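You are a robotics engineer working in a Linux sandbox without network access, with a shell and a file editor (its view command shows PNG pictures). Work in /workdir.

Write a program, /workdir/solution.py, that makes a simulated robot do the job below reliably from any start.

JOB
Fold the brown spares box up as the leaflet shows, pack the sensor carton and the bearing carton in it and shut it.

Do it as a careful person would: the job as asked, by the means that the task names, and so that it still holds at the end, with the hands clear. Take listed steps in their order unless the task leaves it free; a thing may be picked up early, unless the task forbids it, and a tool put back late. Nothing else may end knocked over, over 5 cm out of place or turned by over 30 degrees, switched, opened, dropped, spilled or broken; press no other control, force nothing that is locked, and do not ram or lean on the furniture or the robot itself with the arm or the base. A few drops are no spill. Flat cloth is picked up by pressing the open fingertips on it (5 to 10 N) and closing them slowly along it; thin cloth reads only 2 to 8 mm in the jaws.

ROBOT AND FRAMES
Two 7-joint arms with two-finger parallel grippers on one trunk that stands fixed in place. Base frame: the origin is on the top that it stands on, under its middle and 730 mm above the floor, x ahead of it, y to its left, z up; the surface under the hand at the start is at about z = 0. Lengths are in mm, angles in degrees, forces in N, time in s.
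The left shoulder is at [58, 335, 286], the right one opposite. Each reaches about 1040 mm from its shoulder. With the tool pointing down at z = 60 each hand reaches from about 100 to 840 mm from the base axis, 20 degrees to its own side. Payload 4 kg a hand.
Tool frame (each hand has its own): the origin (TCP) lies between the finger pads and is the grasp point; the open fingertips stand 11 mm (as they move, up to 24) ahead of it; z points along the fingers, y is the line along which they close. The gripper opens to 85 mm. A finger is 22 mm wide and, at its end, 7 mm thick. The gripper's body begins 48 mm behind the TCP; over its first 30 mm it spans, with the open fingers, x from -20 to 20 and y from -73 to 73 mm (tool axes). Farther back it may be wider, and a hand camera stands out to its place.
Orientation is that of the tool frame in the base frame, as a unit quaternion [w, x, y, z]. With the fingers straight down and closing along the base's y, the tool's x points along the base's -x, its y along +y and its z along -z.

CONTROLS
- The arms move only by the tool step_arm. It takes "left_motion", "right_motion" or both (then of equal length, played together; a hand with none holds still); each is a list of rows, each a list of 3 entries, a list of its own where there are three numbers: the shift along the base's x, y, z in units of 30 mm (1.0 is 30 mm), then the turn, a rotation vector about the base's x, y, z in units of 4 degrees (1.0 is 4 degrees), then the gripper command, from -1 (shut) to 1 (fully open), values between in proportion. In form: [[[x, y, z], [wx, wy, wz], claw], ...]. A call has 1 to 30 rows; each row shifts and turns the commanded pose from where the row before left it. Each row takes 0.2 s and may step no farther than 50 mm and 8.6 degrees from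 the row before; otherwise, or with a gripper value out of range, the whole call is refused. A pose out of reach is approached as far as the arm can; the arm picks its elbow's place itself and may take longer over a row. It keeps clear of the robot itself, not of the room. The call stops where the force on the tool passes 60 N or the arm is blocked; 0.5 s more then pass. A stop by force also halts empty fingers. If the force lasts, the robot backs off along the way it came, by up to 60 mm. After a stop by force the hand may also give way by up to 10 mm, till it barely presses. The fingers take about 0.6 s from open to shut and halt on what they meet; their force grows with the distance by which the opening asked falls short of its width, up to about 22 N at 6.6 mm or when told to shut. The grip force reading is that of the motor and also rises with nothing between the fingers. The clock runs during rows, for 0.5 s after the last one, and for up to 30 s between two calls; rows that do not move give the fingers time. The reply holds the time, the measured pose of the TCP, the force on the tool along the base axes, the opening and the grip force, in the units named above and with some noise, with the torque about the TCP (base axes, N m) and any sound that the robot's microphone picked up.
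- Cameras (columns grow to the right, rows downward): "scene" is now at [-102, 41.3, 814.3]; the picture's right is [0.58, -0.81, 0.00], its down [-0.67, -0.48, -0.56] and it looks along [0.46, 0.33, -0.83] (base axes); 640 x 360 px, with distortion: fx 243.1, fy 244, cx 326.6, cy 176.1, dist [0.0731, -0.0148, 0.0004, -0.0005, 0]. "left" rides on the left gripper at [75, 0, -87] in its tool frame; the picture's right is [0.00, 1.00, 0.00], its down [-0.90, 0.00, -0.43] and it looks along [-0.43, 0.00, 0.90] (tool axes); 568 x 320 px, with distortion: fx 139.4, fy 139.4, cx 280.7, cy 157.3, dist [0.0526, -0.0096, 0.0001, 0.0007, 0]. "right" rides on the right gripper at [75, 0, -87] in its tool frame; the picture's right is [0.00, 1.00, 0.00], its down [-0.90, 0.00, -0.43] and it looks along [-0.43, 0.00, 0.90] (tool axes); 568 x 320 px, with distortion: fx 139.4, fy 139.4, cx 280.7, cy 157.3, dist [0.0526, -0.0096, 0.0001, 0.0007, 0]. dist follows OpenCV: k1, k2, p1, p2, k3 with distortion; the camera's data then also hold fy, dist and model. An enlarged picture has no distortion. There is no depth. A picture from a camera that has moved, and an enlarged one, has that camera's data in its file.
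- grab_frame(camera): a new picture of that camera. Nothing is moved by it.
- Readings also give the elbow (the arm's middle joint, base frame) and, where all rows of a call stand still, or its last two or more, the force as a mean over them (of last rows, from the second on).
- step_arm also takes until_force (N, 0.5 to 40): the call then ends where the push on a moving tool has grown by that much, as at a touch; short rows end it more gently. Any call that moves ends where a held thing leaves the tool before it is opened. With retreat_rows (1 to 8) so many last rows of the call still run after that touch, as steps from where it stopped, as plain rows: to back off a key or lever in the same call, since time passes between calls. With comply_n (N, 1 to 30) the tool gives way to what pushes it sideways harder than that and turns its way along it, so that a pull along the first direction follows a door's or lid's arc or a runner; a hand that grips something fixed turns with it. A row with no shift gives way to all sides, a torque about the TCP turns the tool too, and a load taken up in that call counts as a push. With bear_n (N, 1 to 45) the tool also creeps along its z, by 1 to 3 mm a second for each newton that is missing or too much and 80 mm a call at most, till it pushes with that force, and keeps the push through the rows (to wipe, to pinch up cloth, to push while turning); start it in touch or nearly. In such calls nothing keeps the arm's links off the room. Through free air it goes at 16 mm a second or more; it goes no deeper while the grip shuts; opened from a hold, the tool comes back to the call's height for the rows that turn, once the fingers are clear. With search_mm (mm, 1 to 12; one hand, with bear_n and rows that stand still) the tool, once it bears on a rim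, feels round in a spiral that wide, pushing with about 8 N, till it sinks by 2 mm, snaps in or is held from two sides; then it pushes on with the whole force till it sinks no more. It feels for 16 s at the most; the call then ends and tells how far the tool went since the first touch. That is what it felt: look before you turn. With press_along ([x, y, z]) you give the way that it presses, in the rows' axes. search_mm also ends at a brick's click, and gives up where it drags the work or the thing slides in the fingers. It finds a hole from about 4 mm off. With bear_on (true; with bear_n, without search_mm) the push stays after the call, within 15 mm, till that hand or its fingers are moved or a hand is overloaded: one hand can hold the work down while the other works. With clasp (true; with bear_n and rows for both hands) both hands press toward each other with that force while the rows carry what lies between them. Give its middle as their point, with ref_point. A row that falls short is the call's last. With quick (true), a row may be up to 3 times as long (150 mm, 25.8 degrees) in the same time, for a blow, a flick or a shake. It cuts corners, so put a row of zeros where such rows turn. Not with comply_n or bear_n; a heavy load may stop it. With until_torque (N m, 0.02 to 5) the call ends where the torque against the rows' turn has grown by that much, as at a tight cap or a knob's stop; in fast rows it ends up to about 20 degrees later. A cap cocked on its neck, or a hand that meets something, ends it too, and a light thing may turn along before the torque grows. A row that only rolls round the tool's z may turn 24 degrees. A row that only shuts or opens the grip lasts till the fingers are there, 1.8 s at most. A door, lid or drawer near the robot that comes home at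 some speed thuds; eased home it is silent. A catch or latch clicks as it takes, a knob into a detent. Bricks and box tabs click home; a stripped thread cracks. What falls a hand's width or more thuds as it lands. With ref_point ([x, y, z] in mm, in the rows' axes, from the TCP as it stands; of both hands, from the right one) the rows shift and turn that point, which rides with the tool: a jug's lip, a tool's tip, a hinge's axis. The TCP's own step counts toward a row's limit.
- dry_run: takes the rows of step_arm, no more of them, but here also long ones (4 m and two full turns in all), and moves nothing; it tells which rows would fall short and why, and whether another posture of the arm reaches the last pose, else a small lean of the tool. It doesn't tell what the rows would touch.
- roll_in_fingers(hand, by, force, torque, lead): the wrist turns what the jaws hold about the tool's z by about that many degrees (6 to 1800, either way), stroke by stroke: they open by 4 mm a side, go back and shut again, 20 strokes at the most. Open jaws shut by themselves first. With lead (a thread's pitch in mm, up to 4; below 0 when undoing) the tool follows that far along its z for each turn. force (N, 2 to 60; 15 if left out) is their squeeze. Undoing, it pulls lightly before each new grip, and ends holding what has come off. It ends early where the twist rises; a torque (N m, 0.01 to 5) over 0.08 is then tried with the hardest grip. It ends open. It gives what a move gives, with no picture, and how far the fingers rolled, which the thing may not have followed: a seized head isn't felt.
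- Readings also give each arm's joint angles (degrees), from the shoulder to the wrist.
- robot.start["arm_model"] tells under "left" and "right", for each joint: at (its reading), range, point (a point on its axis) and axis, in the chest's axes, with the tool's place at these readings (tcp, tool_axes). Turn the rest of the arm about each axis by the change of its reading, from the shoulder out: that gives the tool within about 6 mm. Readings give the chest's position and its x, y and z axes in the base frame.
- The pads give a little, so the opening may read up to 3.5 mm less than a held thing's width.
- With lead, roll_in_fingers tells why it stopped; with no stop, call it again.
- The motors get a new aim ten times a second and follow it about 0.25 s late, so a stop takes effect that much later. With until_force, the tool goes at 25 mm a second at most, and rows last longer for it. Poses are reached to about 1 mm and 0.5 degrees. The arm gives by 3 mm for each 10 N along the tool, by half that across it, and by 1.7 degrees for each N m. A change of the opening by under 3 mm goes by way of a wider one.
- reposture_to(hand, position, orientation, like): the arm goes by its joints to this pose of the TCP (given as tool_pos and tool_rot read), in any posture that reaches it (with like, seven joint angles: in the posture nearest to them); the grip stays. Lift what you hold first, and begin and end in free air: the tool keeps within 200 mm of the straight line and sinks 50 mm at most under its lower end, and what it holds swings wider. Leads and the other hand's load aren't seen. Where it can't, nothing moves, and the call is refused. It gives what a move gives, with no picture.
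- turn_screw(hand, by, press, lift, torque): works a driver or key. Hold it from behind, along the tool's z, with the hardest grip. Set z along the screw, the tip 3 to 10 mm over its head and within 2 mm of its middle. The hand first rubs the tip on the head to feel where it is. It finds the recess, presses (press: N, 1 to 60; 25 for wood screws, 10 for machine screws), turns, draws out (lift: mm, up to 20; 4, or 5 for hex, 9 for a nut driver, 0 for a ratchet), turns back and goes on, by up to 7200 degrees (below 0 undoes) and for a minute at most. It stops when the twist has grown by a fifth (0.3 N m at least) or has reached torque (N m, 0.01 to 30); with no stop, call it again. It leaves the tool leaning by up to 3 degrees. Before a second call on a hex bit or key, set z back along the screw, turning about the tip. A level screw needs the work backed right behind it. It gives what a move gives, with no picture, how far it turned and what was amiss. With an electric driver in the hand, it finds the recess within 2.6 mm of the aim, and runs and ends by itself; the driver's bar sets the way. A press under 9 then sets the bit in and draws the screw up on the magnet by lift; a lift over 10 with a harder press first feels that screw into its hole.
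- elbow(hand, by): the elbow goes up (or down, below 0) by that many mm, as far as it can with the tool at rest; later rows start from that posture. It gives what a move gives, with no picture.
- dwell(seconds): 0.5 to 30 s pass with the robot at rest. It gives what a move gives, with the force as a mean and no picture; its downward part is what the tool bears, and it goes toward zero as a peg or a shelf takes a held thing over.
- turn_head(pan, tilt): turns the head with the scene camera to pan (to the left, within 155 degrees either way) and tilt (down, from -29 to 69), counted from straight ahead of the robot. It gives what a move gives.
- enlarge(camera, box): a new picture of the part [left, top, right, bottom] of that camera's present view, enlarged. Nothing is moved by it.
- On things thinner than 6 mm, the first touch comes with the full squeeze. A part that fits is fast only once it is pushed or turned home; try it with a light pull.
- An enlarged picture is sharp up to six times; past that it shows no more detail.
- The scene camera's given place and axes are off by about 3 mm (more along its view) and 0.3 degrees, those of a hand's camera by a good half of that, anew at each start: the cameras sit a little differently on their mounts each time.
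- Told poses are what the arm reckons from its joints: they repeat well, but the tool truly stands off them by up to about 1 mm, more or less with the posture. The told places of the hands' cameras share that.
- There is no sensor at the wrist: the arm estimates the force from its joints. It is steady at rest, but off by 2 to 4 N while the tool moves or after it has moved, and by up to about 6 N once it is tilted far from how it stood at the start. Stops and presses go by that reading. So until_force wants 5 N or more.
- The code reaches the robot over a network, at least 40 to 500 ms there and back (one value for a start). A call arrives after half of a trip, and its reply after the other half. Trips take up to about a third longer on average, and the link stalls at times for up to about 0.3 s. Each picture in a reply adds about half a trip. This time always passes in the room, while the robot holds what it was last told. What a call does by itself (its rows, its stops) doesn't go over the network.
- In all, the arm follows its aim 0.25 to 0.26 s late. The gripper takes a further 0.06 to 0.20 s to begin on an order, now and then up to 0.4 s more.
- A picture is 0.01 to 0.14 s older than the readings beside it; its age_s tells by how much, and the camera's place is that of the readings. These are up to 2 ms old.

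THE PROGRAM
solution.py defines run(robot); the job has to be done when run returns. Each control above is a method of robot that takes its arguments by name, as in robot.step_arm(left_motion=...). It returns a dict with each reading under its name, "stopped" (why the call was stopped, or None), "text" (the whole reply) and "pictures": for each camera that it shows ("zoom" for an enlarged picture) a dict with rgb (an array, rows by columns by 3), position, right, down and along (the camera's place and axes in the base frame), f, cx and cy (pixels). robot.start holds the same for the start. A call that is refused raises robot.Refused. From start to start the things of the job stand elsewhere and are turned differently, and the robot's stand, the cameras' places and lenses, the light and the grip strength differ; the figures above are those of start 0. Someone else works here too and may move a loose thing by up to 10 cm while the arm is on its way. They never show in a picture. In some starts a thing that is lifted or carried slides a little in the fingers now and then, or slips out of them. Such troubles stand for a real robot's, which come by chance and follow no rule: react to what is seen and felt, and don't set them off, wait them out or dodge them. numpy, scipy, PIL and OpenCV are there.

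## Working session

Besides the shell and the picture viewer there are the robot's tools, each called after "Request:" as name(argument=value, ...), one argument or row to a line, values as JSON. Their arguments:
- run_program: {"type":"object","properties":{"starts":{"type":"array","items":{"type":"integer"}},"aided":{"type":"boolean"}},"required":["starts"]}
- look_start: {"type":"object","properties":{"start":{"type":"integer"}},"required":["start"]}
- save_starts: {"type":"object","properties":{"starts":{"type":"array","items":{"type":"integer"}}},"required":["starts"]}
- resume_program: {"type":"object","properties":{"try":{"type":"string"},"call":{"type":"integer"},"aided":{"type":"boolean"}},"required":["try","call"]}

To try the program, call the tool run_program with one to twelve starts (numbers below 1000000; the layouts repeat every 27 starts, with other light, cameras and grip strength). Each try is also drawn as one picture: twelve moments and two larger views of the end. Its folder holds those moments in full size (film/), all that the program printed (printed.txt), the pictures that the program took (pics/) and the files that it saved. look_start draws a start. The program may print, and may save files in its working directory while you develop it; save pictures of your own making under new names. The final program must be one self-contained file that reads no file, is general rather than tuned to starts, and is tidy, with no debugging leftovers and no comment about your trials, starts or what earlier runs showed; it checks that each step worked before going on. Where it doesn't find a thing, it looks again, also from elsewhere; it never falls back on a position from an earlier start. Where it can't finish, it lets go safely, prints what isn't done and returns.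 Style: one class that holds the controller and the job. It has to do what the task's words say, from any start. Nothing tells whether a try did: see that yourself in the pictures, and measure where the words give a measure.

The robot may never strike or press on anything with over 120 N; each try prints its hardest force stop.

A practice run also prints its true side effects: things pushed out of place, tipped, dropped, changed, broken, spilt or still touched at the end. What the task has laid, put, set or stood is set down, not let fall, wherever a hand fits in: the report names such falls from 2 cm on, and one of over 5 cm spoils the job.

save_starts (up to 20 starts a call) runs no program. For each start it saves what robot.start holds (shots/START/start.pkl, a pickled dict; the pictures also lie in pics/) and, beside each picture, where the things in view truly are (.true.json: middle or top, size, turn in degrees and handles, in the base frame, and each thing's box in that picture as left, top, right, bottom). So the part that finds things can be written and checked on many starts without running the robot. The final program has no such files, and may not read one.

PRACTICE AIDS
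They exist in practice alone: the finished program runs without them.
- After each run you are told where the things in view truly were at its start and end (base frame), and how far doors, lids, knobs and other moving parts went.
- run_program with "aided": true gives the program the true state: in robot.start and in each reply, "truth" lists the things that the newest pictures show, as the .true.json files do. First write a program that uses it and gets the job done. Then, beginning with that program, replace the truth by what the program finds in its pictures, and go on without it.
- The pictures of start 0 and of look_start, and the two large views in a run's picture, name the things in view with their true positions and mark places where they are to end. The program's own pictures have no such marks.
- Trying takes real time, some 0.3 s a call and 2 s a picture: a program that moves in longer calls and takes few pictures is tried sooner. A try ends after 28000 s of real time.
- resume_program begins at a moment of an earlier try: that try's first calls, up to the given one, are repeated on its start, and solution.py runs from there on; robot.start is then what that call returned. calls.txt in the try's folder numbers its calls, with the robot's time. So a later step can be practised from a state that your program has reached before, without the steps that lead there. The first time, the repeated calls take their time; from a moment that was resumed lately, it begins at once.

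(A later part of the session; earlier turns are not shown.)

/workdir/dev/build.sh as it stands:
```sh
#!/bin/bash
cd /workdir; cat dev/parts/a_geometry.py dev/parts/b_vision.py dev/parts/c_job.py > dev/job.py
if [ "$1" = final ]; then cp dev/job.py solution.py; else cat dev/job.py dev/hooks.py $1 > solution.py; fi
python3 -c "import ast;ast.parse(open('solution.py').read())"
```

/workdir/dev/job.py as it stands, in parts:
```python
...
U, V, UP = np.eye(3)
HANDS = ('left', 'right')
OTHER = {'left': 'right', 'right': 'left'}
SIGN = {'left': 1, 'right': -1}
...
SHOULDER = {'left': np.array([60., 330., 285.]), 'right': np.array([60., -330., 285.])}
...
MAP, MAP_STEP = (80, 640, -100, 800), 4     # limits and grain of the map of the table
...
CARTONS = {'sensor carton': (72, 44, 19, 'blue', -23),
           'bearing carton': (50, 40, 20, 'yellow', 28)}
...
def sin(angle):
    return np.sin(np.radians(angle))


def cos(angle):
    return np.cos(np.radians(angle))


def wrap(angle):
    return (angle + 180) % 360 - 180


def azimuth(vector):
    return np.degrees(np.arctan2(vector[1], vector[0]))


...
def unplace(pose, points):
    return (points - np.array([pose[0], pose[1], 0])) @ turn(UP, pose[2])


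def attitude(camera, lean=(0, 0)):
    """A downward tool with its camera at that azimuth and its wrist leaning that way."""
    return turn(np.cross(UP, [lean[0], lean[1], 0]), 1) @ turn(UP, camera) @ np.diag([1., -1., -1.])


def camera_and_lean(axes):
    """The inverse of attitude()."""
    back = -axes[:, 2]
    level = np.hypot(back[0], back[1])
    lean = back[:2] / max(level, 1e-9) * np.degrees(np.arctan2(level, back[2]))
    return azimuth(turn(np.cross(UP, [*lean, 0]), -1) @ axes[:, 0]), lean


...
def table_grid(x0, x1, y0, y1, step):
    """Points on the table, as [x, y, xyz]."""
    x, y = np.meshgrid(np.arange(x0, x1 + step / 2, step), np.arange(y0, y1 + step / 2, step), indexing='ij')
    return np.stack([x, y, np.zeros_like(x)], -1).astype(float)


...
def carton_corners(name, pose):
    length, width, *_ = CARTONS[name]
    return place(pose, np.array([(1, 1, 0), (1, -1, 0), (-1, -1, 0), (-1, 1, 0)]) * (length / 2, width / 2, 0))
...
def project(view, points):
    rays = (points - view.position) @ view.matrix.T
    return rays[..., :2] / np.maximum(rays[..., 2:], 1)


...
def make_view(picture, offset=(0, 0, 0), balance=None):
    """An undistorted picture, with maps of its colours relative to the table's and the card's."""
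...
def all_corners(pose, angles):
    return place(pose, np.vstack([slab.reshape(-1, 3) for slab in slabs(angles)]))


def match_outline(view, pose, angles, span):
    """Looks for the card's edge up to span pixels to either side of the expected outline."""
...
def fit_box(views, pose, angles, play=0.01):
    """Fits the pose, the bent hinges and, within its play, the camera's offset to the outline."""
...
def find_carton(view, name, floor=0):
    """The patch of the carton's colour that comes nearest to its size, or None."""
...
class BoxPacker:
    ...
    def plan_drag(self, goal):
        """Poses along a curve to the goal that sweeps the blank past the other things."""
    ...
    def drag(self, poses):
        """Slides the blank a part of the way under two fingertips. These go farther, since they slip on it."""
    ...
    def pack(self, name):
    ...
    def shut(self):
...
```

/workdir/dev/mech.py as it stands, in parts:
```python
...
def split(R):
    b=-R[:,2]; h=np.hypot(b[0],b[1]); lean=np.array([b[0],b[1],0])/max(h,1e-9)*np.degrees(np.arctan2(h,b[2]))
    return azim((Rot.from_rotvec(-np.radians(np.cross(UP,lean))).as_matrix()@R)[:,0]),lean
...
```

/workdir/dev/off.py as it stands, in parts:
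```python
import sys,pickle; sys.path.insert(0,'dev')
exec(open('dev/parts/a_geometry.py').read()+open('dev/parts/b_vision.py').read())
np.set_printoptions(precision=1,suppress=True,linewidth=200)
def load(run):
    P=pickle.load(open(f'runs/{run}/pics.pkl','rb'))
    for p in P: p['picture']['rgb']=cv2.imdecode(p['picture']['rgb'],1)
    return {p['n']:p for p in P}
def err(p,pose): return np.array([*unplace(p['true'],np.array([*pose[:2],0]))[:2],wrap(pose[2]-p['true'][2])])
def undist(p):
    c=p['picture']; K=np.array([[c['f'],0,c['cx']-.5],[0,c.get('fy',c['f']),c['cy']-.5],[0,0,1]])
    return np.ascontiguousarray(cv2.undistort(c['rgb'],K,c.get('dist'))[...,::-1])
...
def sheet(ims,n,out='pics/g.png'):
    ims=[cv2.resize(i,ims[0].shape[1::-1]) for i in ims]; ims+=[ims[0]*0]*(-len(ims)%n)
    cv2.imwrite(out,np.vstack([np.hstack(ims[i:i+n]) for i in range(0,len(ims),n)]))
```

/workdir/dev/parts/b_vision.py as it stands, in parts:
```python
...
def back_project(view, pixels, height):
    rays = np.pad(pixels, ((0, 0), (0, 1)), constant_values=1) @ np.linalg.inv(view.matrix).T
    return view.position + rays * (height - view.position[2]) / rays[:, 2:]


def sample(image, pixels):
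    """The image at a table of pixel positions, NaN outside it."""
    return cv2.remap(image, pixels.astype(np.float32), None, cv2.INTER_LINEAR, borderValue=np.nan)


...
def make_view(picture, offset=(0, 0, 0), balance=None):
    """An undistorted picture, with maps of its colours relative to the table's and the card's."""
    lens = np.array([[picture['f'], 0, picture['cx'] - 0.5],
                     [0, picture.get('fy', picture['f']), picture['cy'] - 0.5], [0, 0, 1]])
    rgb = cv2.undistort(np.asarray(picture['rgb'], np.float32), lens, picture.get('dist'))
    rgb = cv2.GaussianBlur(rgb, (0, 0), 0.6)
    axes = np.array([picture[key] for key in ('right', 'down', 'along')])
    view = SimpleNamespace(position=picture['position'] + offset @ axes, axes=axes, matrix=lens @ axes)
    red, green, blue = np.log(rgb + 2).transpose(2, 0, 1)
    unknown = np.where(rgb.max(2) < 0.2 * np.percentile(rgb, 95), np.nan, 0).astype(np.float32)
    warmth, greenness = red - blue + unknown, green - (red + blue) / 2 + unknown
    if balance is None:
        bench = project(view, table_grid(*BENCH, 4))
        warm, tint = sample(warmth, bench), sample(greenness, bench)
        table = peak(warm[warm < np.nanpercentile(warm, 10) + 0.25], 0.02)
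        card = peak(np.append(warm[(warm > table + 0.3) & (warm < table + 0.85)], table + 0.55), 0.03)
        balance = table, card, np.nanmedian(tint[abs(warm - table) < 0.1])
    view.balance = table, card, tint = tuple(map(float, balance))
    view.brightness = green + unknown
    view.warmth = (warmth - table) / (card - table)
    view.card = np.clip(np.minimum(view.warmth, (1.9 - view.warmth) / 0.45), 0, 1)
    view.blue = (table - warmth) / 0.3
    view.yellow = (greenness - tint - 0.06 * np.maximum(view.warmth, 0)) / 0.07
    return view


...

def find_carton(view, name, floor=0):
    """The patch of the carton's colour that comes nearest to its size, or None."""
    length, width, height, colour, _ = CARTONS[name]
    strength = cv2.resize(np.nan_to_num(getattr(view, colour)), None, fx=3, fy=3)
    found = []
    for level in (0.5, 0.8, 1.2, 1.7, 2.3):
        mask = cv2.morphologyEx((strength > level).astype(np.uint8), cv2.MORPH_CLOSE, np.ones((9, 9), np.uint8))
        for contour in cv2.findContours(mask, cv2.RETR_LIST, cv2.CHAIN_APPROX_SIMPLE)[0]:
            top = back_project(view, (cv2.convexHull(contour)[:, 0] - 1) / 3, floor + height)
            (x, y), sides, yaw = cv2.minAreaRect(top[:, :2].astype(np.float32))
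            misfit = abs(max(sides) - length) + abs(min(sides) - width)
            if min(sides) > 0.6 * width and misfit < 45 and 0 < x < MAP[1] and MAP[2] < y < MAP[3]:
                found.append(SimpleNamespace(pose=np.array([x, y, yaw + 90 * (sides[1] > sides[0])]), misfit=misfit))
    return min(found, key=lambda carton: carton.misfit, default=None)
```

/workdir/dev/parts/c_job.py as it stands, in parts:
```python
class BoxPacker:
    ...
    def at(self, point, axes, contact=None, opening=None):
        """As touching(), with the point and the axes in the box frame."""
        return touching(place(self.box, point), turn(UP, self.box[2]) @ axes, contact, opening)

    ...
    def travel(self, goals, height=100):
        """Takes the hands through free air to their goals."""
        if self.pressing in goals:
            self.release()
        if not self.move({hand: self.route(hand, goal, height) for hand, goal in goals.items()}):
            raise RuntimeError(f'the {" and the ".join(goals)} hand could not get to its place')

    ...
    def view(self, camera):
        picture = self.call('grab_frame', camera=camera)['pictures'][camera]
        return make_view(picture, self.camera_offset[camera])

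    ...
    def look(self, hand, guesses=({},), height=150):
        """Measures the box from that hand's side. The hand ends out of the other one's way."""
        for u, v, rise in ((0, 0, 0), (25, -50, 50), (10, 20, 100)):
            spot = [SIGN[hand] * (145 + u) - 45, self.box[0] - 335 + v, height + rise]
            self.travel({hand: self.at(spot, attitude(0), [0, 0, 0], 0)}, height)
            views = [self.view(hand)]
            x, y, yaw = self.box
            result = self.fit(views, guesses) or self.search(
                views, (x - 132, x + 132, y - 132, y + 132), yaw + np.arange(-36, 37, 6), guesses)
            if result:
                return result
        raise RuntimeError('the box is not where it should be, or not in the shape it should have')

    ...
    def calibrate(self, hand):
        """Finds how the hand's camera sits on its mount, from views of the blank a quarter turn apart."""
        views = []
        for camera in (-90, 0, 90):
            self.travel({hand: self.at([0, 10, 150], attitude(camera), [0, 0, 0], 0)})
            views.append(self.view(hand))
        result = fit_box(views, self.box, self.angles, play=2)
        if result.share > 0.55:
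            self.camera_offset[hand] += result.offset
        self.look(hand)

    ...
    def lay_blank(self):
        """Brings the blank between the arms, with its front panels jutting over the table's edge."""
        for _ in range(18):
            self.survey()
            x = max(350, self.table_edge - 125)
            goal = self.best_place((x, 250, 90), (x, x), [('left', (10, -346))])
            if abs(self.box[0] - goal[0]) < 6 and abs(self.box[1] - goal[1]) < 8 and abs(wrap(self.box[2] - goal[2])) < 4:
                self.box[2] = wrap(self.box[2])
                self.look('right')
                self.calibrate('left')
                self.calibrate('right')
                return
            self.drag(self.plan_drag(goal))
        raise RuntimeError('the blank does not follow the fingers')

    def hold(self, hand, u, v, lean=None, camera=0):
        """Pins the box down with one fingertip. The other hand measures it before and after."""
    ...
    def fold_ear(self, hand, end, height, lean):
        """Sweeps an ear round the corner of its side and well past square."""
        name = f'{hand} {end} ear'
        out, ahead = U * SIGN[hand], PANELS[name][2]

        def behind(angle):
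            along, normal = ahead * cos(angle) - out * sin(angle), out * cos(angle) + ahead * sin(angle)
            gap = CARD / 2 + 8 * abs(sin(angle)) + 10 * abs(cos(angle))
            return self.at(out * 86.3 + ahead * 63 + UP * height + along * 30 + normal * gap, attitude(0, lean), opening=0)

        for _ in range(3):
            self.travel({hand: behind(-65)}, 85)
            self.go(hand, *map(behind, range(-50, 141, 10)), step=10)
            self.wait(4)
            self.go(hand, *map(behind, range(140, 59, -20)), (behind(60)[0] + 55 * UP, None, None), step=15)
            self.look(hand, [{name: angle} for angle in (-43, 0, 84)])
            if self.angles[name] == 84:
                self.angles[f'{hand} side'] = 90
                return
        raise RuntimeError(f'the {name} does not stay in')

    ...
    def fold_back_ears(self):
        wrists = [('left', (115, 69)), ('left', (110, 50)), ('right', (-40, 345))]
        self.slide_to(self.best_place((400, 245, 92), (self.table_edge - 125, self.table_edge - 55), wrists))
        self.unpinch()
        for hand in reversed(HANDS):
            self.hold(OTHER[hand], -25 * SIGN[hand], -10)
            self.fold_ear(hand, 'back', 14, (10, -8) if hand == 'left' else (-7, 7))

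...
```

```bash
cd /workdir && cat > /tmp/b.py <<'EOF'
exec(open('dev/off.py').read())
def mv(v,x):
    R=Rotation.from_rotvec(x[3:6]@v.axes,degrees=True).as_matrix()
    return SimpleNamespace(position=v.position+x[:3]@v.axes,matrix=v.matrix@R.T,card=v.card)
def cal(vs,pose,sp):
    x=np.r_[np.zeros(6),pose]
    for span in (5,3,2):
        M=[match_outline(mv(v,x),x[6:],{},span) for v in vs]
        f=lambda x:np.concatenate([((project(mv(v,x),m.weights@all_corners(x[6:],{}))-m.pixels)*m.normals).sum(1) for v,m in zip(vs,M)]+[x[:6]/sp])
        x=least_squares(f,x,loss='cauchy',f_scale=.7,x_scale=np.r_[sp,3,3,1]).x
    return x
E={}
for s,h in [(s,'left') for s in (0,4,6,7,19,23,25)]+[(4,'right')]:
    P=load(f'037_start{s}')
    L=[p for p in P.values() if p['camera']==h and 'calibrate' in p['stack']]
    S=[p for p in P.values() if p['camera']==h and 'survey' in p['stack'] and p['control']=='grab_frame'][-1]
    vs=[make_view(p['picture']) for p in L+[S]]; t=L[0]['true']; o=f'{s} {h[0]}'
    T=[1e-3]*3
    for tag,idx,sp in (('none',None,None),('3v',[0,1,2],[2,2,2]+T),('4v',[0,1,2,3],[2,2,2]+T),('5v',[0,1,2,3,4],[2,2,2]+T),('5v6',[0,1,2,3,4],[2,2,2,.1,.1,.1]),('5v6b',[0,1,2,3,4],[2,2,2,.2,.2,.2])):
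        x=np.zeros(6) if idx is None else cal([vs[i] for i in idx],t,np.array(sp))
        e=err(L[3],fit_box([mv(vs[3],x)],t,{}).pose); E.setdefault(tag,[]).append(e); o+=f' {tag}{e}'
    print(o, np.round(x[:6],2).tolist())
for k,e in E.items(): print(k,np.round(np.mean(e,0),2).tolist(),np.sqrt(np.mean(np.square(e),0)).round(2).tolist())
EOF
python3 /tmp/b.py
```

```text
Traceback (most recent call last):
  File "/tmp/b.py", line 21, in <module>
    e=err(L[3],fit_box([mv(vs[3],x)],t,{}).pose); E.setdefault(tag,[]).append(e); o+=f' {tag}{e}'
               ~~~~~~~^^^^^^^^^^^^^^^^^^^^
  File "<string>", line 330, in fit_box
  File "<string>", line 313, in match_all
  File "<string>", line 308, in unpack
AttributeError: 'types.SimpleNamespace' object has no attribute 'axes'
```

```bash
cd /workdir && sed -i 's/matrix=v.matrix@R.T,card=v.card)/matrix=v.matrix@R.T,card=v.card,axes=v.axes)/' /tmp/b.py && python3 /tmp/b.py
```

```text
0 l none[-0.8  4.9 -0.3] 3v[ 0.3  0.9 -0.3] 4v[ 0.3  1.  -0.3] 5v[ 0.3  1.  -0.3] 5v6[ 0.3  0.9 -0.2] 5v6b[ 0.3  0.9 -0.2] [2.0, -1.67, 1.6, -0.05, 0.05, -0.15]
4 l none[-3.6  3.3 -0.1] 3v[-1.5  1.4 -0.1] 4v[-1.4  1.3 -0.1] 5v[-1.4  1.4 -0.1] 5v6[-1.3  1.3 -0. ] 5v6b[-1.4  1.2 -0. ] [0.72, -2.49, -0.11, -0.07, 0.13, -0.05]
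6 l none[ 0.9 -4.6 -0.3] 3v[ 0.4 -0.7 -0.3] 4v[ 0.5 -0.6 -0.3] 5v[ 0.4 -0.6 -0.3] 5v6[ 0.6 -0.3 -0.2] 5v6b[ 0.6 -0.4 -0.1] [1.24, 0.57, -6.07, -0.26, 0.06, -0.17]
7 l none[-2.6  1.9 -0.2] 3v[-1.   0.8 -0.2] 4v[-1.   0.7 -0.2] 5v[-1.   0.8 -0.2] 5v6[-0.8  0.9 -0. ] 5v6b[-0.8  0.9  0. ] [0.71, -2.49, -0.06, -0.19, 0.0, -0.22]
19 l none[ 0.1 -1.8  0. ] 3v[-0.1 -1.4  0.1] 4v[-0.1 -1.4  0.1] 5v[ 0.  -1.3  0.1] 5v6[-0.  -1.5  0.2] 5v6b[-0.  -1.6  0.2] [-0.17, 0.91, -1.36, 0.08, 0.05, -0.09]
23 l none[0.  0.9 0.1] 3v[-1.7 -1.2  0.1] 4v[-1.7 -1.2  0. ] 5v[-1.4 -1.2  0.1] 5v6[-1.6 -1.3  0.2] 5v6b[-1.6 -1.3  0.2] [-1.31, 0.54, 4.78, 0.03, -0.04, -0.2]
25 l none[ 1.2  0.  -0.1] 3v[ 0.6  0.6 -0.1] 4v[ 0.5  0.7 -0.1] 5v[ 0.5  0.7 -0.1] 5v6[ 0.5  0.7 -0.1] 5v6b[ 0.5  0.7 -0.1] [-0.62, 0.58, 0.03, -0.03, 0.02, -0.0]
4 r none[ 0.3 -1.5 -0.4] 3v[-1.   0.1 -0.4] 4v[-0.8  0.1 -0.3] 5v[-0.7 -0.  -0.3] 5v6[-0.6  0.4 -0.2] 5v6b[-0.6  0.4 -0.2] [-1.24, 0.59, 0.75, -0.05, -0.04, -0.15]
none [-0.55, 0.39, -0.14] [1.68, 2.88, 0.21]
3v [-0.49, 0.06, -0.14] [0.97, 0.96, 0.21]
4v [-0.46, 0.08, -0.15] [0.93, 0.96, 0.21]
5v [-0.4, 0.1, -0.15] [0.87, 0.95, 0.21]
5v6 [-0.37, 0.11, -0.04] [0.87, 1.0, 0.16]
5v6b [-0.37, 0.09, -0.02] [0.87, 1.01, 0.15]
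```

```bash
cd /workdir && cat > /tmp/a.py <<'EOF'
exec(open('dev/off.py').read())
ims=[]
for s in (0,4,6,7,18,19,23,25):
    P=load(f'037_start{s}'); n=[n for n,p in P.items() if p['control']=='enlarge'][0]; p=P[n]
    w=make_view(P[n-2]['picture']); v=make_view(p['picture'],balance=w.balance); im=undist(p); o=f'{s}'
    for c in CARTONS:
        r=find_carton(v,c)
        if r:
            cv2.polylines(im,[project(v,carton_corners(c,r.pose)+[0,0,20]).astype(np.int32)],True,(255,0,255),1); o+=f' {c[0]} m{r.misfit:.0f}'
    cv2.putText(im,o,(4,14),0,.5,(0,0,255),1); ims.append(im)
ims.append(undist(P[n-2]))
sheet(ims,3)
EOF
python3 /tmp/a.py
```

```text
(no output)
```

View /workdir/pics/g.png

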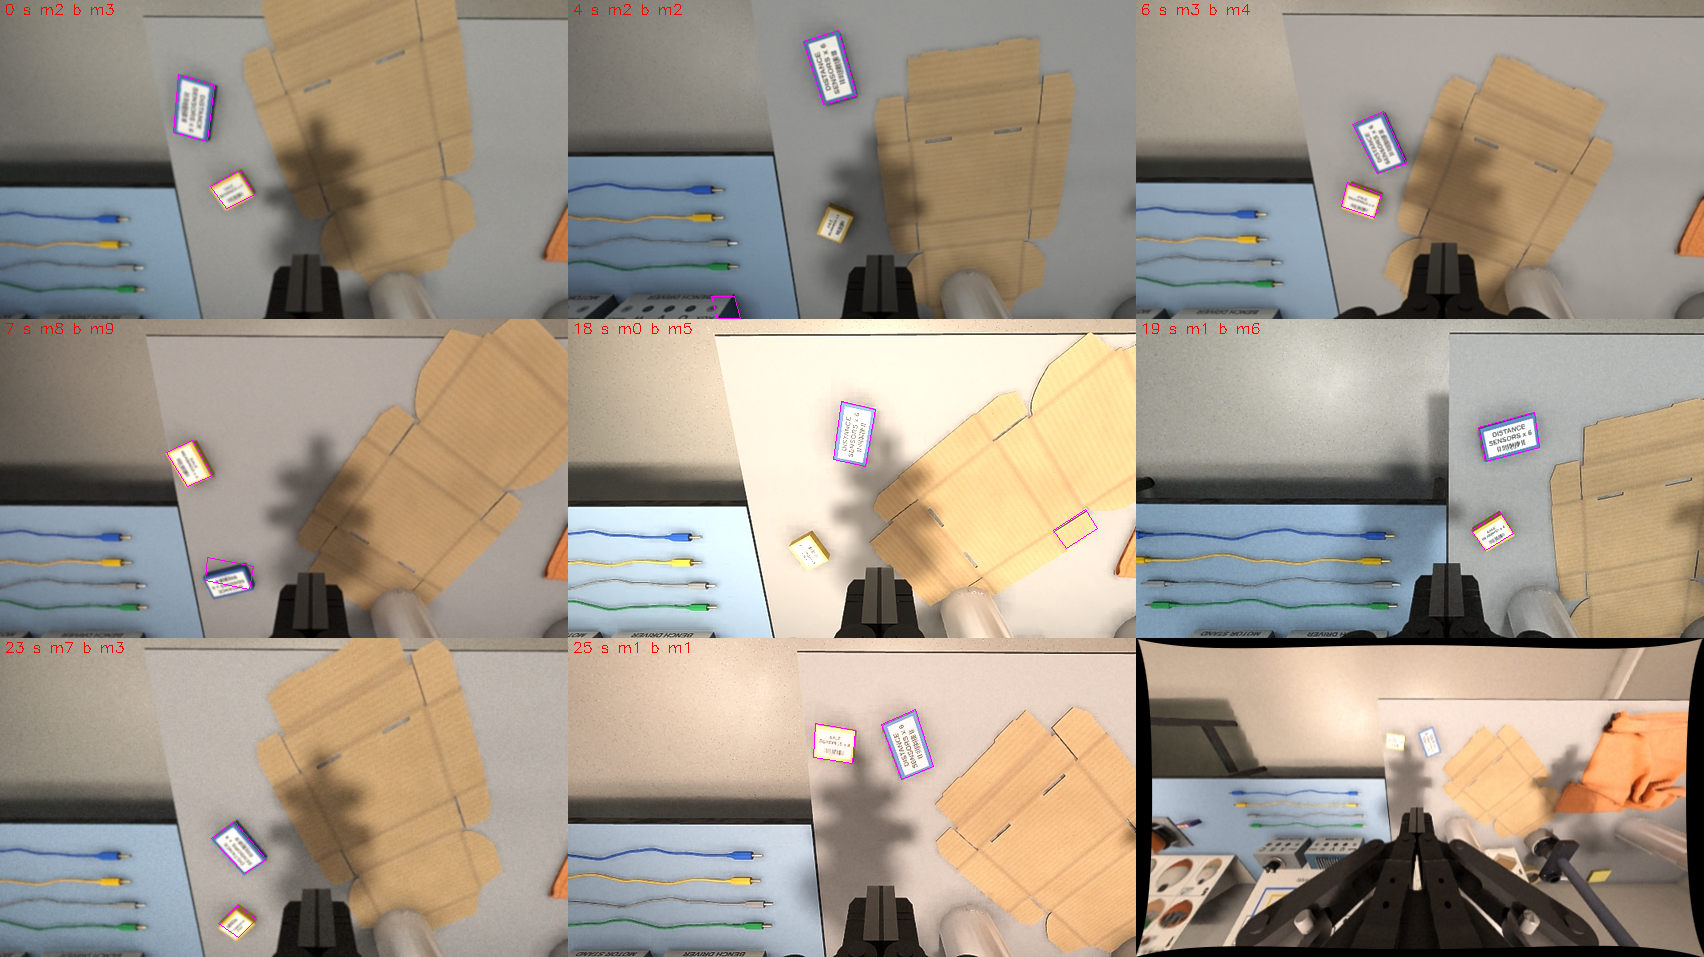

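```bash
cd /workdir && python3 - <<'EOF'
s=open('dev/parts/b_vision.py').read()
s=s.replace("    view.yellow = (greenness - tint - 0.06 * np.maximum(view.warmth, 0)) / 0.07\n","    view.yellow = np.minimum((greenness - tint - 0.06 * view.warmth) / 0.07, view.warmth / 0.25)\n")
i=s.index("def find_carton(")
s=s[:i]+'''def has_label(view, top):
    """Whether there is something white in the middle of these corners."""
    pixels = project(view, top.mean(0) + table_grid(-0.3, 0.3, -0.3, 0.3, 0.05)[..., :2] @ (top[[1, 3]] - top[0]))
    around = project(view, top.mean(0) + np.linspace(1.5, 2.5, 9)[:, None, None] * (top - top.mean(0)))
    light = sample(view.brightness, pixels)
    white = (abs(sample(view.warmth, pixels)) < 0.5) & (light > np.median(np.nan_to_num(sample(view.brightness, around))) - 0.2)
    return white.mean() > 0.25


def find_carton(view, name, floor=0):
    """The labelled patch of the carton's colour that comes nearest to its size, or None."""
    length, width, height, colour, _ = CARTONS[name]
    strength = cv2.resize(np.nan_to_num(getattr(view, colour)), None, fx=3, fy=3)
    found = []
    for level in (0.5, 0.8, 1.2, 1.7, 2.3):
        mask = cv2.morphologyEx((strength > level).astype(np.uint8), cv2.MORPH_CLOSE, np.ones((9, 9), np.uint8))
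        for contour in cv2.findContours(mask, cv2.RETR_LIST, cv2.CHAIN_APPROX_SIMPLE)[0]:
            top = back_project(view, (cv2.convexHull(contour)[:, 0] - 1) / 3, floor + height)
            (x, y), sides, yaw = cv2.minAreaRect(top[:, :2].astype(np.float32))
            misfit = abs(max(sides) - length) + abs(min(sides) - width)
            pose = np.array([x, y, yaw + 90 * (sides[1] > sides[0])])
            if (min(sides) > 0.6 * width and misfit < 45 and 0 < x < MAP[1] and MAP[2] < y < MAP[3]
                    and has_label(view, carton_corners(name, pose) + UP * (floor + height))):
                found.append(SimpleNamespace(pose=pose, misfit=misfit))
    return min(found, key=lambda carton: carton.misfit, default=None)
'''
open('dev/parts/b_vision.py','w').write(s)
s=open('dev/parts/c_job.py').read()
s=s.replace("for angle in (-43, 0, 84)","for angle in (-43, 84)")
s=s.replace('''        views = []
        for camera in (-90, 0, 90):
            self.travel({hand: self.at([0, 10, 150], attitude(camera), [0, 0, 0], 0)})
''','''        aside = self.at([-240 * SIGN[hand], 0, 200], attitude(0), [0, 0, 0], 0)
        self.travel({OTHER[hand]: aside})
        views = []
        for camera in (-90, 0, 90):
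            self.travel({hand: self.at([0, 10, 150], attitude(camera), [0, 0, 0], 0)})
''')
s=s.replace('''                self.look('right')
                self.calibrate('left')''','''                self.calibrate('left')''')
open('dev/parts/c_job.py','w').write(s)
EOF
cat > /tmp/d.py <<'EOF'
exec(open('dev/off.py').read())
import glob,os
for run in sys.argv[1:]:
    P=load(run); o=run
    for n,p in P.items():
        if p['control']!='enlarge': continue
        w=make_view(P[max(k for k in P if k<n and P[k]['camera']=='left')]['picture']); v=make_view(p['picture'],p['offset'],balance=w.balance); o+=' |'
        for c in CARTONS:
            t=p['cartons'][c]; r=find_carton(v,c,3 if t['centre'][2]>12 else 0); q=project(v,np.array(t['centre']))
            vis=20<q[0]<548 and 20<q[1]<300
            o+=f" {c[0]}{np.linalg.norm(r.pose[:2]-t['centre'][:2]):.0f}/{r.misfit:.0f}" if r else (f' {c[0]}MISS' if vis else '')
    print(o)
EOF
python3 /tmp/d.py 034_start11 037_start{0,4,6,7,18,19,23,25}
```

```text
034_start11 | s4/0 | s4/1 | s5/0 | s6/0 | b5/0 | s6/1 b6/3
037_start0 | s3/2 b2/3 | s3/2 b2/3 | s2/3 b2/3
037_start4 | s3/2 b1/3 | s4/2 b1/4 | s2/0 | s2/0 | b2/0 | s2/1 b2/2
037_start6 | s3/3 b7/4 | s2/3 b6/7 | s2/3 b6/7
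037_start7 | s19/8 b2/9 | s19/8 b2/6 | s19/8 b2/5 | s19/8 b2/6 | s19/9 b2/6 | s19/9 b2/6 | s19/8 b3/5 | s19/9 b2/6
037_start18 | s2/0 b4/7 | s2/0 b3/8 | s2/0 b3/7 | s1/1 b4/8 | s1/1 b3/6 | s1/1 b3/6 | s1/1 b4/12 | s1/1 b3/7 | s1/1 b2/8 | s2/1 b3/6
037_start19 | s2/1 b4/6 | s1/1 b5/6
037_start23 | s4/7 b8/3 | s4/7 b7/10 | s4/7 b7/10
037_start25 | s1/1 b1/1 | s1/1 b1/1 | s1/1 b1/1 | s1/1 b1/1
```

```bash
cd /workdir && dev/build.sh && cat > dev/fake.py <<'EOF'
import sys,pickle,traceback; sys.path.insert(0,'dev')
exec(open('dev/job.py').read())
from scipy.spatial import cKDTree
np.set_printoptions(precision=1,suppress=True,linewidth=200)
def boxpts(x,y,z): return np.stack(np.meshgrid(*[np.linspace(*r,max(2,int(abs(r[1]-r[0])/12)+1)) for r in (x,y,z)]),-1).reshape(-1,3)
cyl=np.array([(r*cos(a),r*sin(a),z) for z in range(-85,-360,-15) for r in [40 if z>-150 else 47] for a in range(0,360,20)])
def hand(o): return np.vstack([boxpts((-11,11),(-o/2-8,o/2+8),(24,-20)),boxpts((-20,20),(-45-o/3,45+o/3),(-25,-85)),cyl,boxpts((40,100),(-22,22),(-87,-125)),boxpts((-35,-58),(-25,25),(-85,-130))])
class R:
    class Refused(Exception): pass
    def __init__(s):
        s.start=pickle.load(open('shots/11/start.pkl','rb')); s.r=dict(s.start); s.t=0; s.calls=0; s.worst={}; s.near={}
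    def pose(s,h):
        q=s.r[h+'_tool_rot']; return np.array(s.r[h+'_tool_pos']),Rotation.from_quat([*q[1:],q[0]])
    def step_arm(s,**k):
        n=max(len(k.get(h+'_motion',[])) for h in HANDS); s.calls+=1; s.t+=0.5+0.2*n
        for i in range(n):
            for h in HANDS:
                if h+'_motion' not in k: continue
                d,w,g=k[h+'_motion'][i]
                assert np.linalg.norm(d)*30<=50 and np.linalg.norm(w)*4<=8.6 and abs(g)<=1,(d,w,g)
                p,Rm=s.pose(h); Rm=Rotation.from_rotvec(np.array(w)*4,degrees=True)*Rm; q=Rm.as_quat()
                s.r[h+'_tool_rot']=[q[3],*q[:3]]; p=s.r[h+'_tool_pos']=list(p+np.array(d)*30); s.r[h+'_gripper_width']=max(s.fakew*(h=='left' or s.tag=='raise_back_wall'),(g+1)*42.5)
                wr=np.array(p)-310*Rm.as_matrix()[:,2]; D=np.linalg.norm(wr-SHOULDER[h]); col=np.linalg.norm((wr-SHOULDER[OTHER[h]])[:2])
                e=s.worst.setdefault((s.tag,h),[999,0,999,999,0]); rel=abs(wrap(camera_and_lean(Rm.as_matrix())[0]-azimuth(wr-SHOULDER[h])))
                e[:]=min(e[0],D),max(e[1],D),min(e[2],col),min(e[3],wr[0]),max(e[4],rel)
            A,B=[s.pose(h)[0]+s.pose(h)[1].apply(hand(s.r[h+'_gripper_width'])) for h in HANDS]
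            d=cKDTree(A).query(B)[0].min(); key='/'.join([f.name for f in traceback.extract_stack() if f.name in vars(BoxPacker) and f.name not in('call','move','go','shift')])
            if d<s.near.get(key,(45,))[0]: s.near[key]=(round(d),*[unplace(s.job.box,s.pose(h)[0]).round() for h in HANDS])
        s.r['text']='heard: click'; return s.r
    def dwell(s,seconds): s.t+=seconds; return s.r
class F(BoxPacker):
    def view(s,c): s.robot.pics+=1
    def fit(s,v,g=({},)):
        g=g[0] if 'lid' in g[0] else ({'back wall':15 if not s.angles['back wall'] else 45} if 'back wall' in g[0] else g[-1])
        s.angles={**s.angles,**g}; return SimpleNamespace(angles=s.angles)
    def force(s,h): return np.array([5*SIGN[h],5,0])
    def locate(s,n):
        near=s.cartons.get(n); s.robot.fakew=CARTONS[n][0]-2
        return np.array([*near[:2],s.box[2]]) if near is not None else np.array([260,560,30.])
for edge,Y in((458,250),(508,290))[:int(sys.argv[1]) if sys.argv[1:] else 2]:
    r=R(); r.fakew=0; r.pics=0; r.job=j=F(r); j.table_edge=edge; j.room=np.full((141,226),100,np.float32); j.box=np.array([300,330,200.]); r.tag='drag'
    find_carton=lambda *a:None; fit_box=lambda *a,**k:SimpleNamespace(share=0)
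    for i in range(5):
        j.travel({h:(np.array([320,300+180.*g,340]),attitude(0),0) for h,g in SIGN.items()}); j.drag(j.plan_drag(np.array([max(350,edge-125),Y,90.])))
    j.travel({h:(np.array([320,300+180.*g,340]),attitude(0),0) for h,g in SIGN.items()})
    r.tag='cal'; j.calibrate('left'); j.calibrate('right')
    for n in 'fold_sides fold_front_ears fold_front fold_back_ears crease_lid raise_back_wall'.split():
        r.tag=n; r.fakew=9.7*(n in('fold_back_ears','raise_back_wall')); getattr(j,n)()
    r.tag='pack'; [j.pack(c) for c in CARTONS]; r.tag='shut'; r.fakew=0; j.shut(); print(round(r.t),r.calls,r.pics)
    print('; '.join(f'{k[0]} {k[1][0]} {np.round(v).astype(int).tolist()}' for k,v in r.worst.items() if v[0]<262 or v[1]>690 or v[2]<160 or v[3]<60 or v[4]>135))
    for k,v in r.near.items(): print('  ',k,*v)
EOF
python3 dev/fake.py
```

```text
539 250 54
drag l [264, 507, 803, 263, 141]; cal l [327, 444, 644, 323, 164]; crease_lid r [380, 571, 127, 15, 99]; raise_back_wall r [413, 698, 203, 29, 144]
   calibrate/travel 40 [ -0.  10. 150.] [-240.    0.  200.]
   fold_sides/hold/travel 24 [100.  15. 150.] [-40.  -0. 100.]
   fold_sides/fold/bite 41 [40.  0. 34.] [-126.    0.   50.]
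   fold_sides/fold/sweep 16 [40.  0. 34.] [-61.  -0.  28.]
   fold_sides/hold/look/travel/release 31 [100.  15. 150.] [-40.  -0.  78.]
   fold_sides/hold/look/travel 18 [100.  15. 150.] [-40.  -0. 150.]
   fold_front_ears/fold_ear 17 [40.  0. 34.] [-59. -52.  32.]
   fold_front_ears/square_side/travel 43 [117. -20.  58.] [-40.  -0.  34.]
   fold_front_ears/square_side 25 [ 99. -20.  58.] [-40.  -0.  34.]
   fold_front_ears/hold/look/travel/release 42 [40.  0. 78.] [-117.  -20.   58.]
   fold_front_ears/hold/travel 24 [100.  15. 150.] [-40.  -0. 100.]
   fold_front_ears/fold_ear/look/travel 41 [ 70. -93. 118.] [-40.  -0.  34.]
   fold_front/hold/travel/release 31 [100.  15. 150.] [-40.  -0.  78.]
   fold_front/hold/travel 13 [100.  15. 150.] [-34.  10. 100.]
   fold_front/roll_front 20 [ 10. -56.  42.] [-14.  38.  34.]
   fold_front/lock_front/grip 25 [ 10. -64.  45.] [-14.  38.  34.]
   fold_front/lock_front 24 [ 10. -64.  75.] [-14.  38.  34.]
   fold_front/lock_front/travel 28 [ 10. -59.  82.] [-14.  38.  34.]
   fold_front/look/travel 35 [ 40. -34. 150.] [-14.  38.  34.]
   fold_back_ears/slide_to/look/travel 26 [100.  15. 150.] [-14.  38. 150.]
   fold_back_ears/fold_ear 4 [58. 56. 37.] [-33. -10.  34.]
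   fold_back_ears/hold/travel 31 [100.  63. 150.] [-33. -10. 100.]
   fold_back_ears/fold_ear/look/travel 34 [ 71.  86. 121.] [-33. -10.  34.]
   crease_lid/hold/travel/release 36 [100.  63. 150.] [-33. -10.  78.]
   crease_lid/hold/travel 19 [100.  63. 150.] [-36.  30. 100.]
   crease_lid/fold/bite 36 [ 31. 129.  34.] [-115.  185.   46.]
   crease_lid/fold/sweep 25 [ 68. 170.  35.] [-43. 150.  34.]
   crease_lid/fold/bite/travel 45 [-17. 132.  33.] [-123.  160.  129.]
   raise_back_wall/lift_lid 44 [ 24. -63.  51.] [-78. 100. 109.]
   raise_back_wall/lift_lid/grip 44 [ 24. -63.  51.] [-78. 100. 109.]
   pack/put 44 [-0. 28. 58.] [-190.   48.  220.]
   pack/put/grip 44 [-0. 28. 23.] [-190.   48.  220.]
   pack/look/travel 40 [ -0.  28. 190.] [-190.   48.  220.]
   shut/tuck_flap 23 [ -0. -57.  89.] [-10.  39.  71.]
541 250 54
drag l [266, 507, 842, 263, 141]; cal r [540, 716, 315, 325, 117]; cal l [331, 448, 695, 328, 173]; fold_front_ears r [540, 705, 359, 335, 44]; crease_lid r [380, 571, 127, 15, 99]; raise_back_wall r [413, 698, 203, 29, 144]
   calibrate/travel 40 [ -0.  10. 150.] [-240.    0.  200.]
   fold_sides/hold/travel 23 [100.  48. 150.] [-40.  -0. 100.]
   fold_sides/fold/bite 41 [40.  0. 34.] [-126.    0.   50.]
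   fold_sides/fold/sweep 16 [40.  0. 34.] [-61.  -0.  28.]
   fold_sides/hold/look/travel/release 31 [100.  48. 150.] [-40.  -0.  78.]
   fold_sides/hold/look/travel 18 [100.  48. 150.] [-40.  -0. 150.]
   fold_front_ears/fold_ear 17 [40.  0. 34.] [-59. -52.  32.]
   fold_front_ears/square_side/travel 43 [117. -20.  58.] [-40.  -0.  34.]
   fold_front_ears/square_side 25 [ 99. -20.  58.] [-40.  -0.  34.]
   fold_front_ears/hold/look/travel/release 42 [40.  0. 78.] [-117.  -20.   58.]
   fold_front_ears/hold/travel 23 [100.  48. 150.] [-40.  -0. 100.]
   fold_front_ears/fold_ear/look/travel 41 [ 70. -93. 118.] [-40.  -0.  34.]
   fold_front/hold/travel/release 31 [100.  48. 150.] [-40.  -0.  78.]
   fold_front/hold/travel 12 [100.  48. 150.] [-31.  13. 100.]
   fold_front/roll_front 20 [ 10. -56.  42.] [-14.  38.  34.]
   fold_front/lock_front/grip 25 [ 10. -64.  45.] [-14.  38.  34.]
   fold_front/lock_front 24 [ 10. -64.  75.] [-14.  38.  34.]
   fold_front/lock_front/travel 28 [ 10. -59.  82.] [-14.  38.  34.]
   fold_front/look/travel 28 [ 33. -32. 150.] [-14.  38.  34.]
   fold_back_ears/slide_to/look/travel/release 40 [100.  48. 150.] [-14.  38.  78.]
   fold_back_ears/slide_to/look/travel 25 [100.  48. 150.] [-14.  38. 150.]
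   fold_back_ears/fold_ear 4 [58. 56. 37.] [-33. -10.  34.]
   fold_back_ears/hold/travel 31 [100.  63. 150.] [-33. -10. 100.]
   fold_back_ears/fold_ear/look/travel 34 [ 71.  86. 121.] [-33. -10.  34.]
   crease_lid/hold/travel/release 36 [100.  63. 150.] [-33. -10.  78.]
   crease_lid/hold/travel 19 [100.  63. 150.] [-36.  30. 100.]
   crease_lid/fold/bite 36 [ 31. 129.  34.] [-115.  185.   46.]
   crease_lid/fold/sweep 25 [ 68. 170.  35.] [-43. 150.  34.]
   crease_lid/fold/bite/travel 45 [-17. 132.  33.] [-123.  160.  129.]
   raise_back_wall/lift_lid 44 [ 24. -63.  51.] [-78. 100. 109.]
   raise_back_wall/lift_lid/grip 44 [ 24. -63.  51.] [-78. 100. 109.]
   pack/put 44 [-0. 28. 58.] [-190.   48.  220.]
   pack/put/grip 44 [-0. 28. 23.] [-190.   48.  220.]
   pack/look/travel 40 [ -0.  28. 190.] [-190.   48.  220.]
   shut/tuck_flap 23 [ -0. -57.  89.] [-10.  39.  71.]
```

```bash
cd /workdir && tail -9 runs/037_start18/log.txt | cut -c1-200; grep -E "drag \.|moved.*carton|FAILED" runs/037_start18/log.txt | sed -E 's/l:F.*\|//' | cut -c1-130; grep "table edge" runs/037_start18/log.txt | tail -1 | cut -c60-250
python3 - <<'EOF'
s=open('/workdir/dev/parts/c_job.py').read()
s=s.replace('''        aside = self.at([-240 * SIGN[hand], 0, 200], attitude(0), [0, 0, 0], 0)
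        self.travel({OTHER[hand]: aside})
        views = []
        for camera in (-90, 0, 90):
            self.travel({hand: self.at([0, 10, 150], attitude(camera), [0, 0, 0], 0)})
''','''        self.travel({OTHER[hand]: self.at([-260 * SIGN[hand], 0, 200], attitude(0), [0, 0, 0], 0)})
        views = []
        for camera in (-180, -90, 0) if hand == 'left' else (90, -90, 0):
            self.travel({hand: self.at([0, 10, 150], attitude(camera), [0, 0, 0], 0)})
''')
s=s.replace("spot = [SIGN[hand] * (145 + u) - 45,","spot = [SIGN[hand] * (155 + u) - 35,")
s=s.replace("self.hold(OTHER[hand], -25 * SIGN[hand], -10)","self.hold(OTHER[hand], -32 * SIGN[hand], -15)")
open('/workdir/dev/parts/c_job.py','w').write(s)
EOF
dev/build.sh; python3 dev/fake.py | awk '$2<24 || NF>25'
```

```text
  66  123s    fit right err [-2.1  1.7 -0.1] share 0.82  |  @[353.4 252.2  89.8] t0
  67  123s    table edge 458.0 cartons err [array([-1.1, -1. ]), array([ 1.5, -2.9])] shirt [[442.0, -277.0], [434.0, 63.0], [131.0, 96.0], [169.0, -230.0]]
  67  123s best_place . . . -> [350 250  90] l:F[-1.2 -2.   0. ] w0.0 r:F[-1.5 -1.7 -0.3] w0.0 |  @[353.4 252.2  89.8] t0
  69  128s    fit right err [-1.3 -4.3  0. ] share 0.73  |  @[353.4 252.2  89.8] t0
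  79  155s    fit left FAILED  |  @[353.4 252.2  89.8] t0
  79  155s    RESCUE {}
  79  155s calibrate left -> None l:F[-0.2 -2.  -1.8] w0.0 r:F[-0.5 -0.6 -0.2] w0.0 |  @[353.4 252.2  89.8] t0
  84  168s    >> ['stopped in row 9 (left hand): the arm was blocked (hand on the other arm); the commanded pose is now the measured one']
  86  172s offsets {'left': array([0., 0., 0.]), 'right': array([0., 0., 0.]), 'scene': array([0., 0., 0.])}
   7   19s drag . -> None   @[ 235.   346.8 -160.8] t0
  14   32s    moved sensor carton [351.0, 516.0, 10.0] [369.0, 519.0, 10.0] ['run', 'lay_blank']
  14   32s drag . -> None   @[245.2 360.6 178.3] t0
  21   45s    moved sensor carton [370.0, 519.0, 10.0] [415.0, 517.0, 10.0] ['run', 'lay_blank']
  21   45s drag . -> None   @[253.4 360.  159.1] t0
  28   58s drag . -> None   @[292.  349.2 133.8] t0
  35   71s drag . -> None   @[301.4 294.6  99. ] t0
  42   83s drag . -> None   @[353.4 253.6  86.2] t0
  49   96s drag . -> None   @[354.2 330.   75.3] t0
  56  109s drag . -> None   @[348.4 257.4  94.9] t0
  63  120s drag . -> None   @[353.4 252.4  90.3] t0
  79  155s    fit left FAILED  |  @[353.4 252.2  89.8] t0
. ]), array([ 1.5, -2.9])] shirt [[442.0, -277.0], [434.0, 63.0], [131.0, 96.0], [169.0, -230.0]]
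   fold_sides/fold/sweep 16 [40.  0. 34.] [-61.  -0.  28.]
   fold_front_ears/fold_ear 17 [40.  0. 34.] [-59. -52.  32.]
   fold_front/roll_front 20 [ 10. -56.  42.] [-14.  38.  34.]
   fold_back_ears/fold_ear 6 [60. 46. 37.] [-40. -15.  34.]
   shut/tuck_flap 23 [ -0. -57.  89.] [-10.  39.  71.]
drag l [266, 507, 842, 263, 141]; cal r [533, 716, 315, 325, 117]; fold_front_ears r [540, 705, 359, 335, 44]; crease_lid r [380, 569, 127, 15, 99]; raise_back_wall r [413, 698, 203, 29, 144]
   fold_sides/fold/sweep 16 [40.  0. 34.] [-61.  -0.  28.]
   fold_front_ears/fold_ear 17 [40.  0. 34.] [-59. -52.  32.]
   fold_front/roll_front 20 [ 10. -56.  42.] [-14.  38.  34.]
   fold_back_ears/fold_ear 6 [60. 46. 37.] [-40. -15.  34.]
   shut/tuck_flap 23 [ -0. -57.  89.] [-10.  39.  71.]
```

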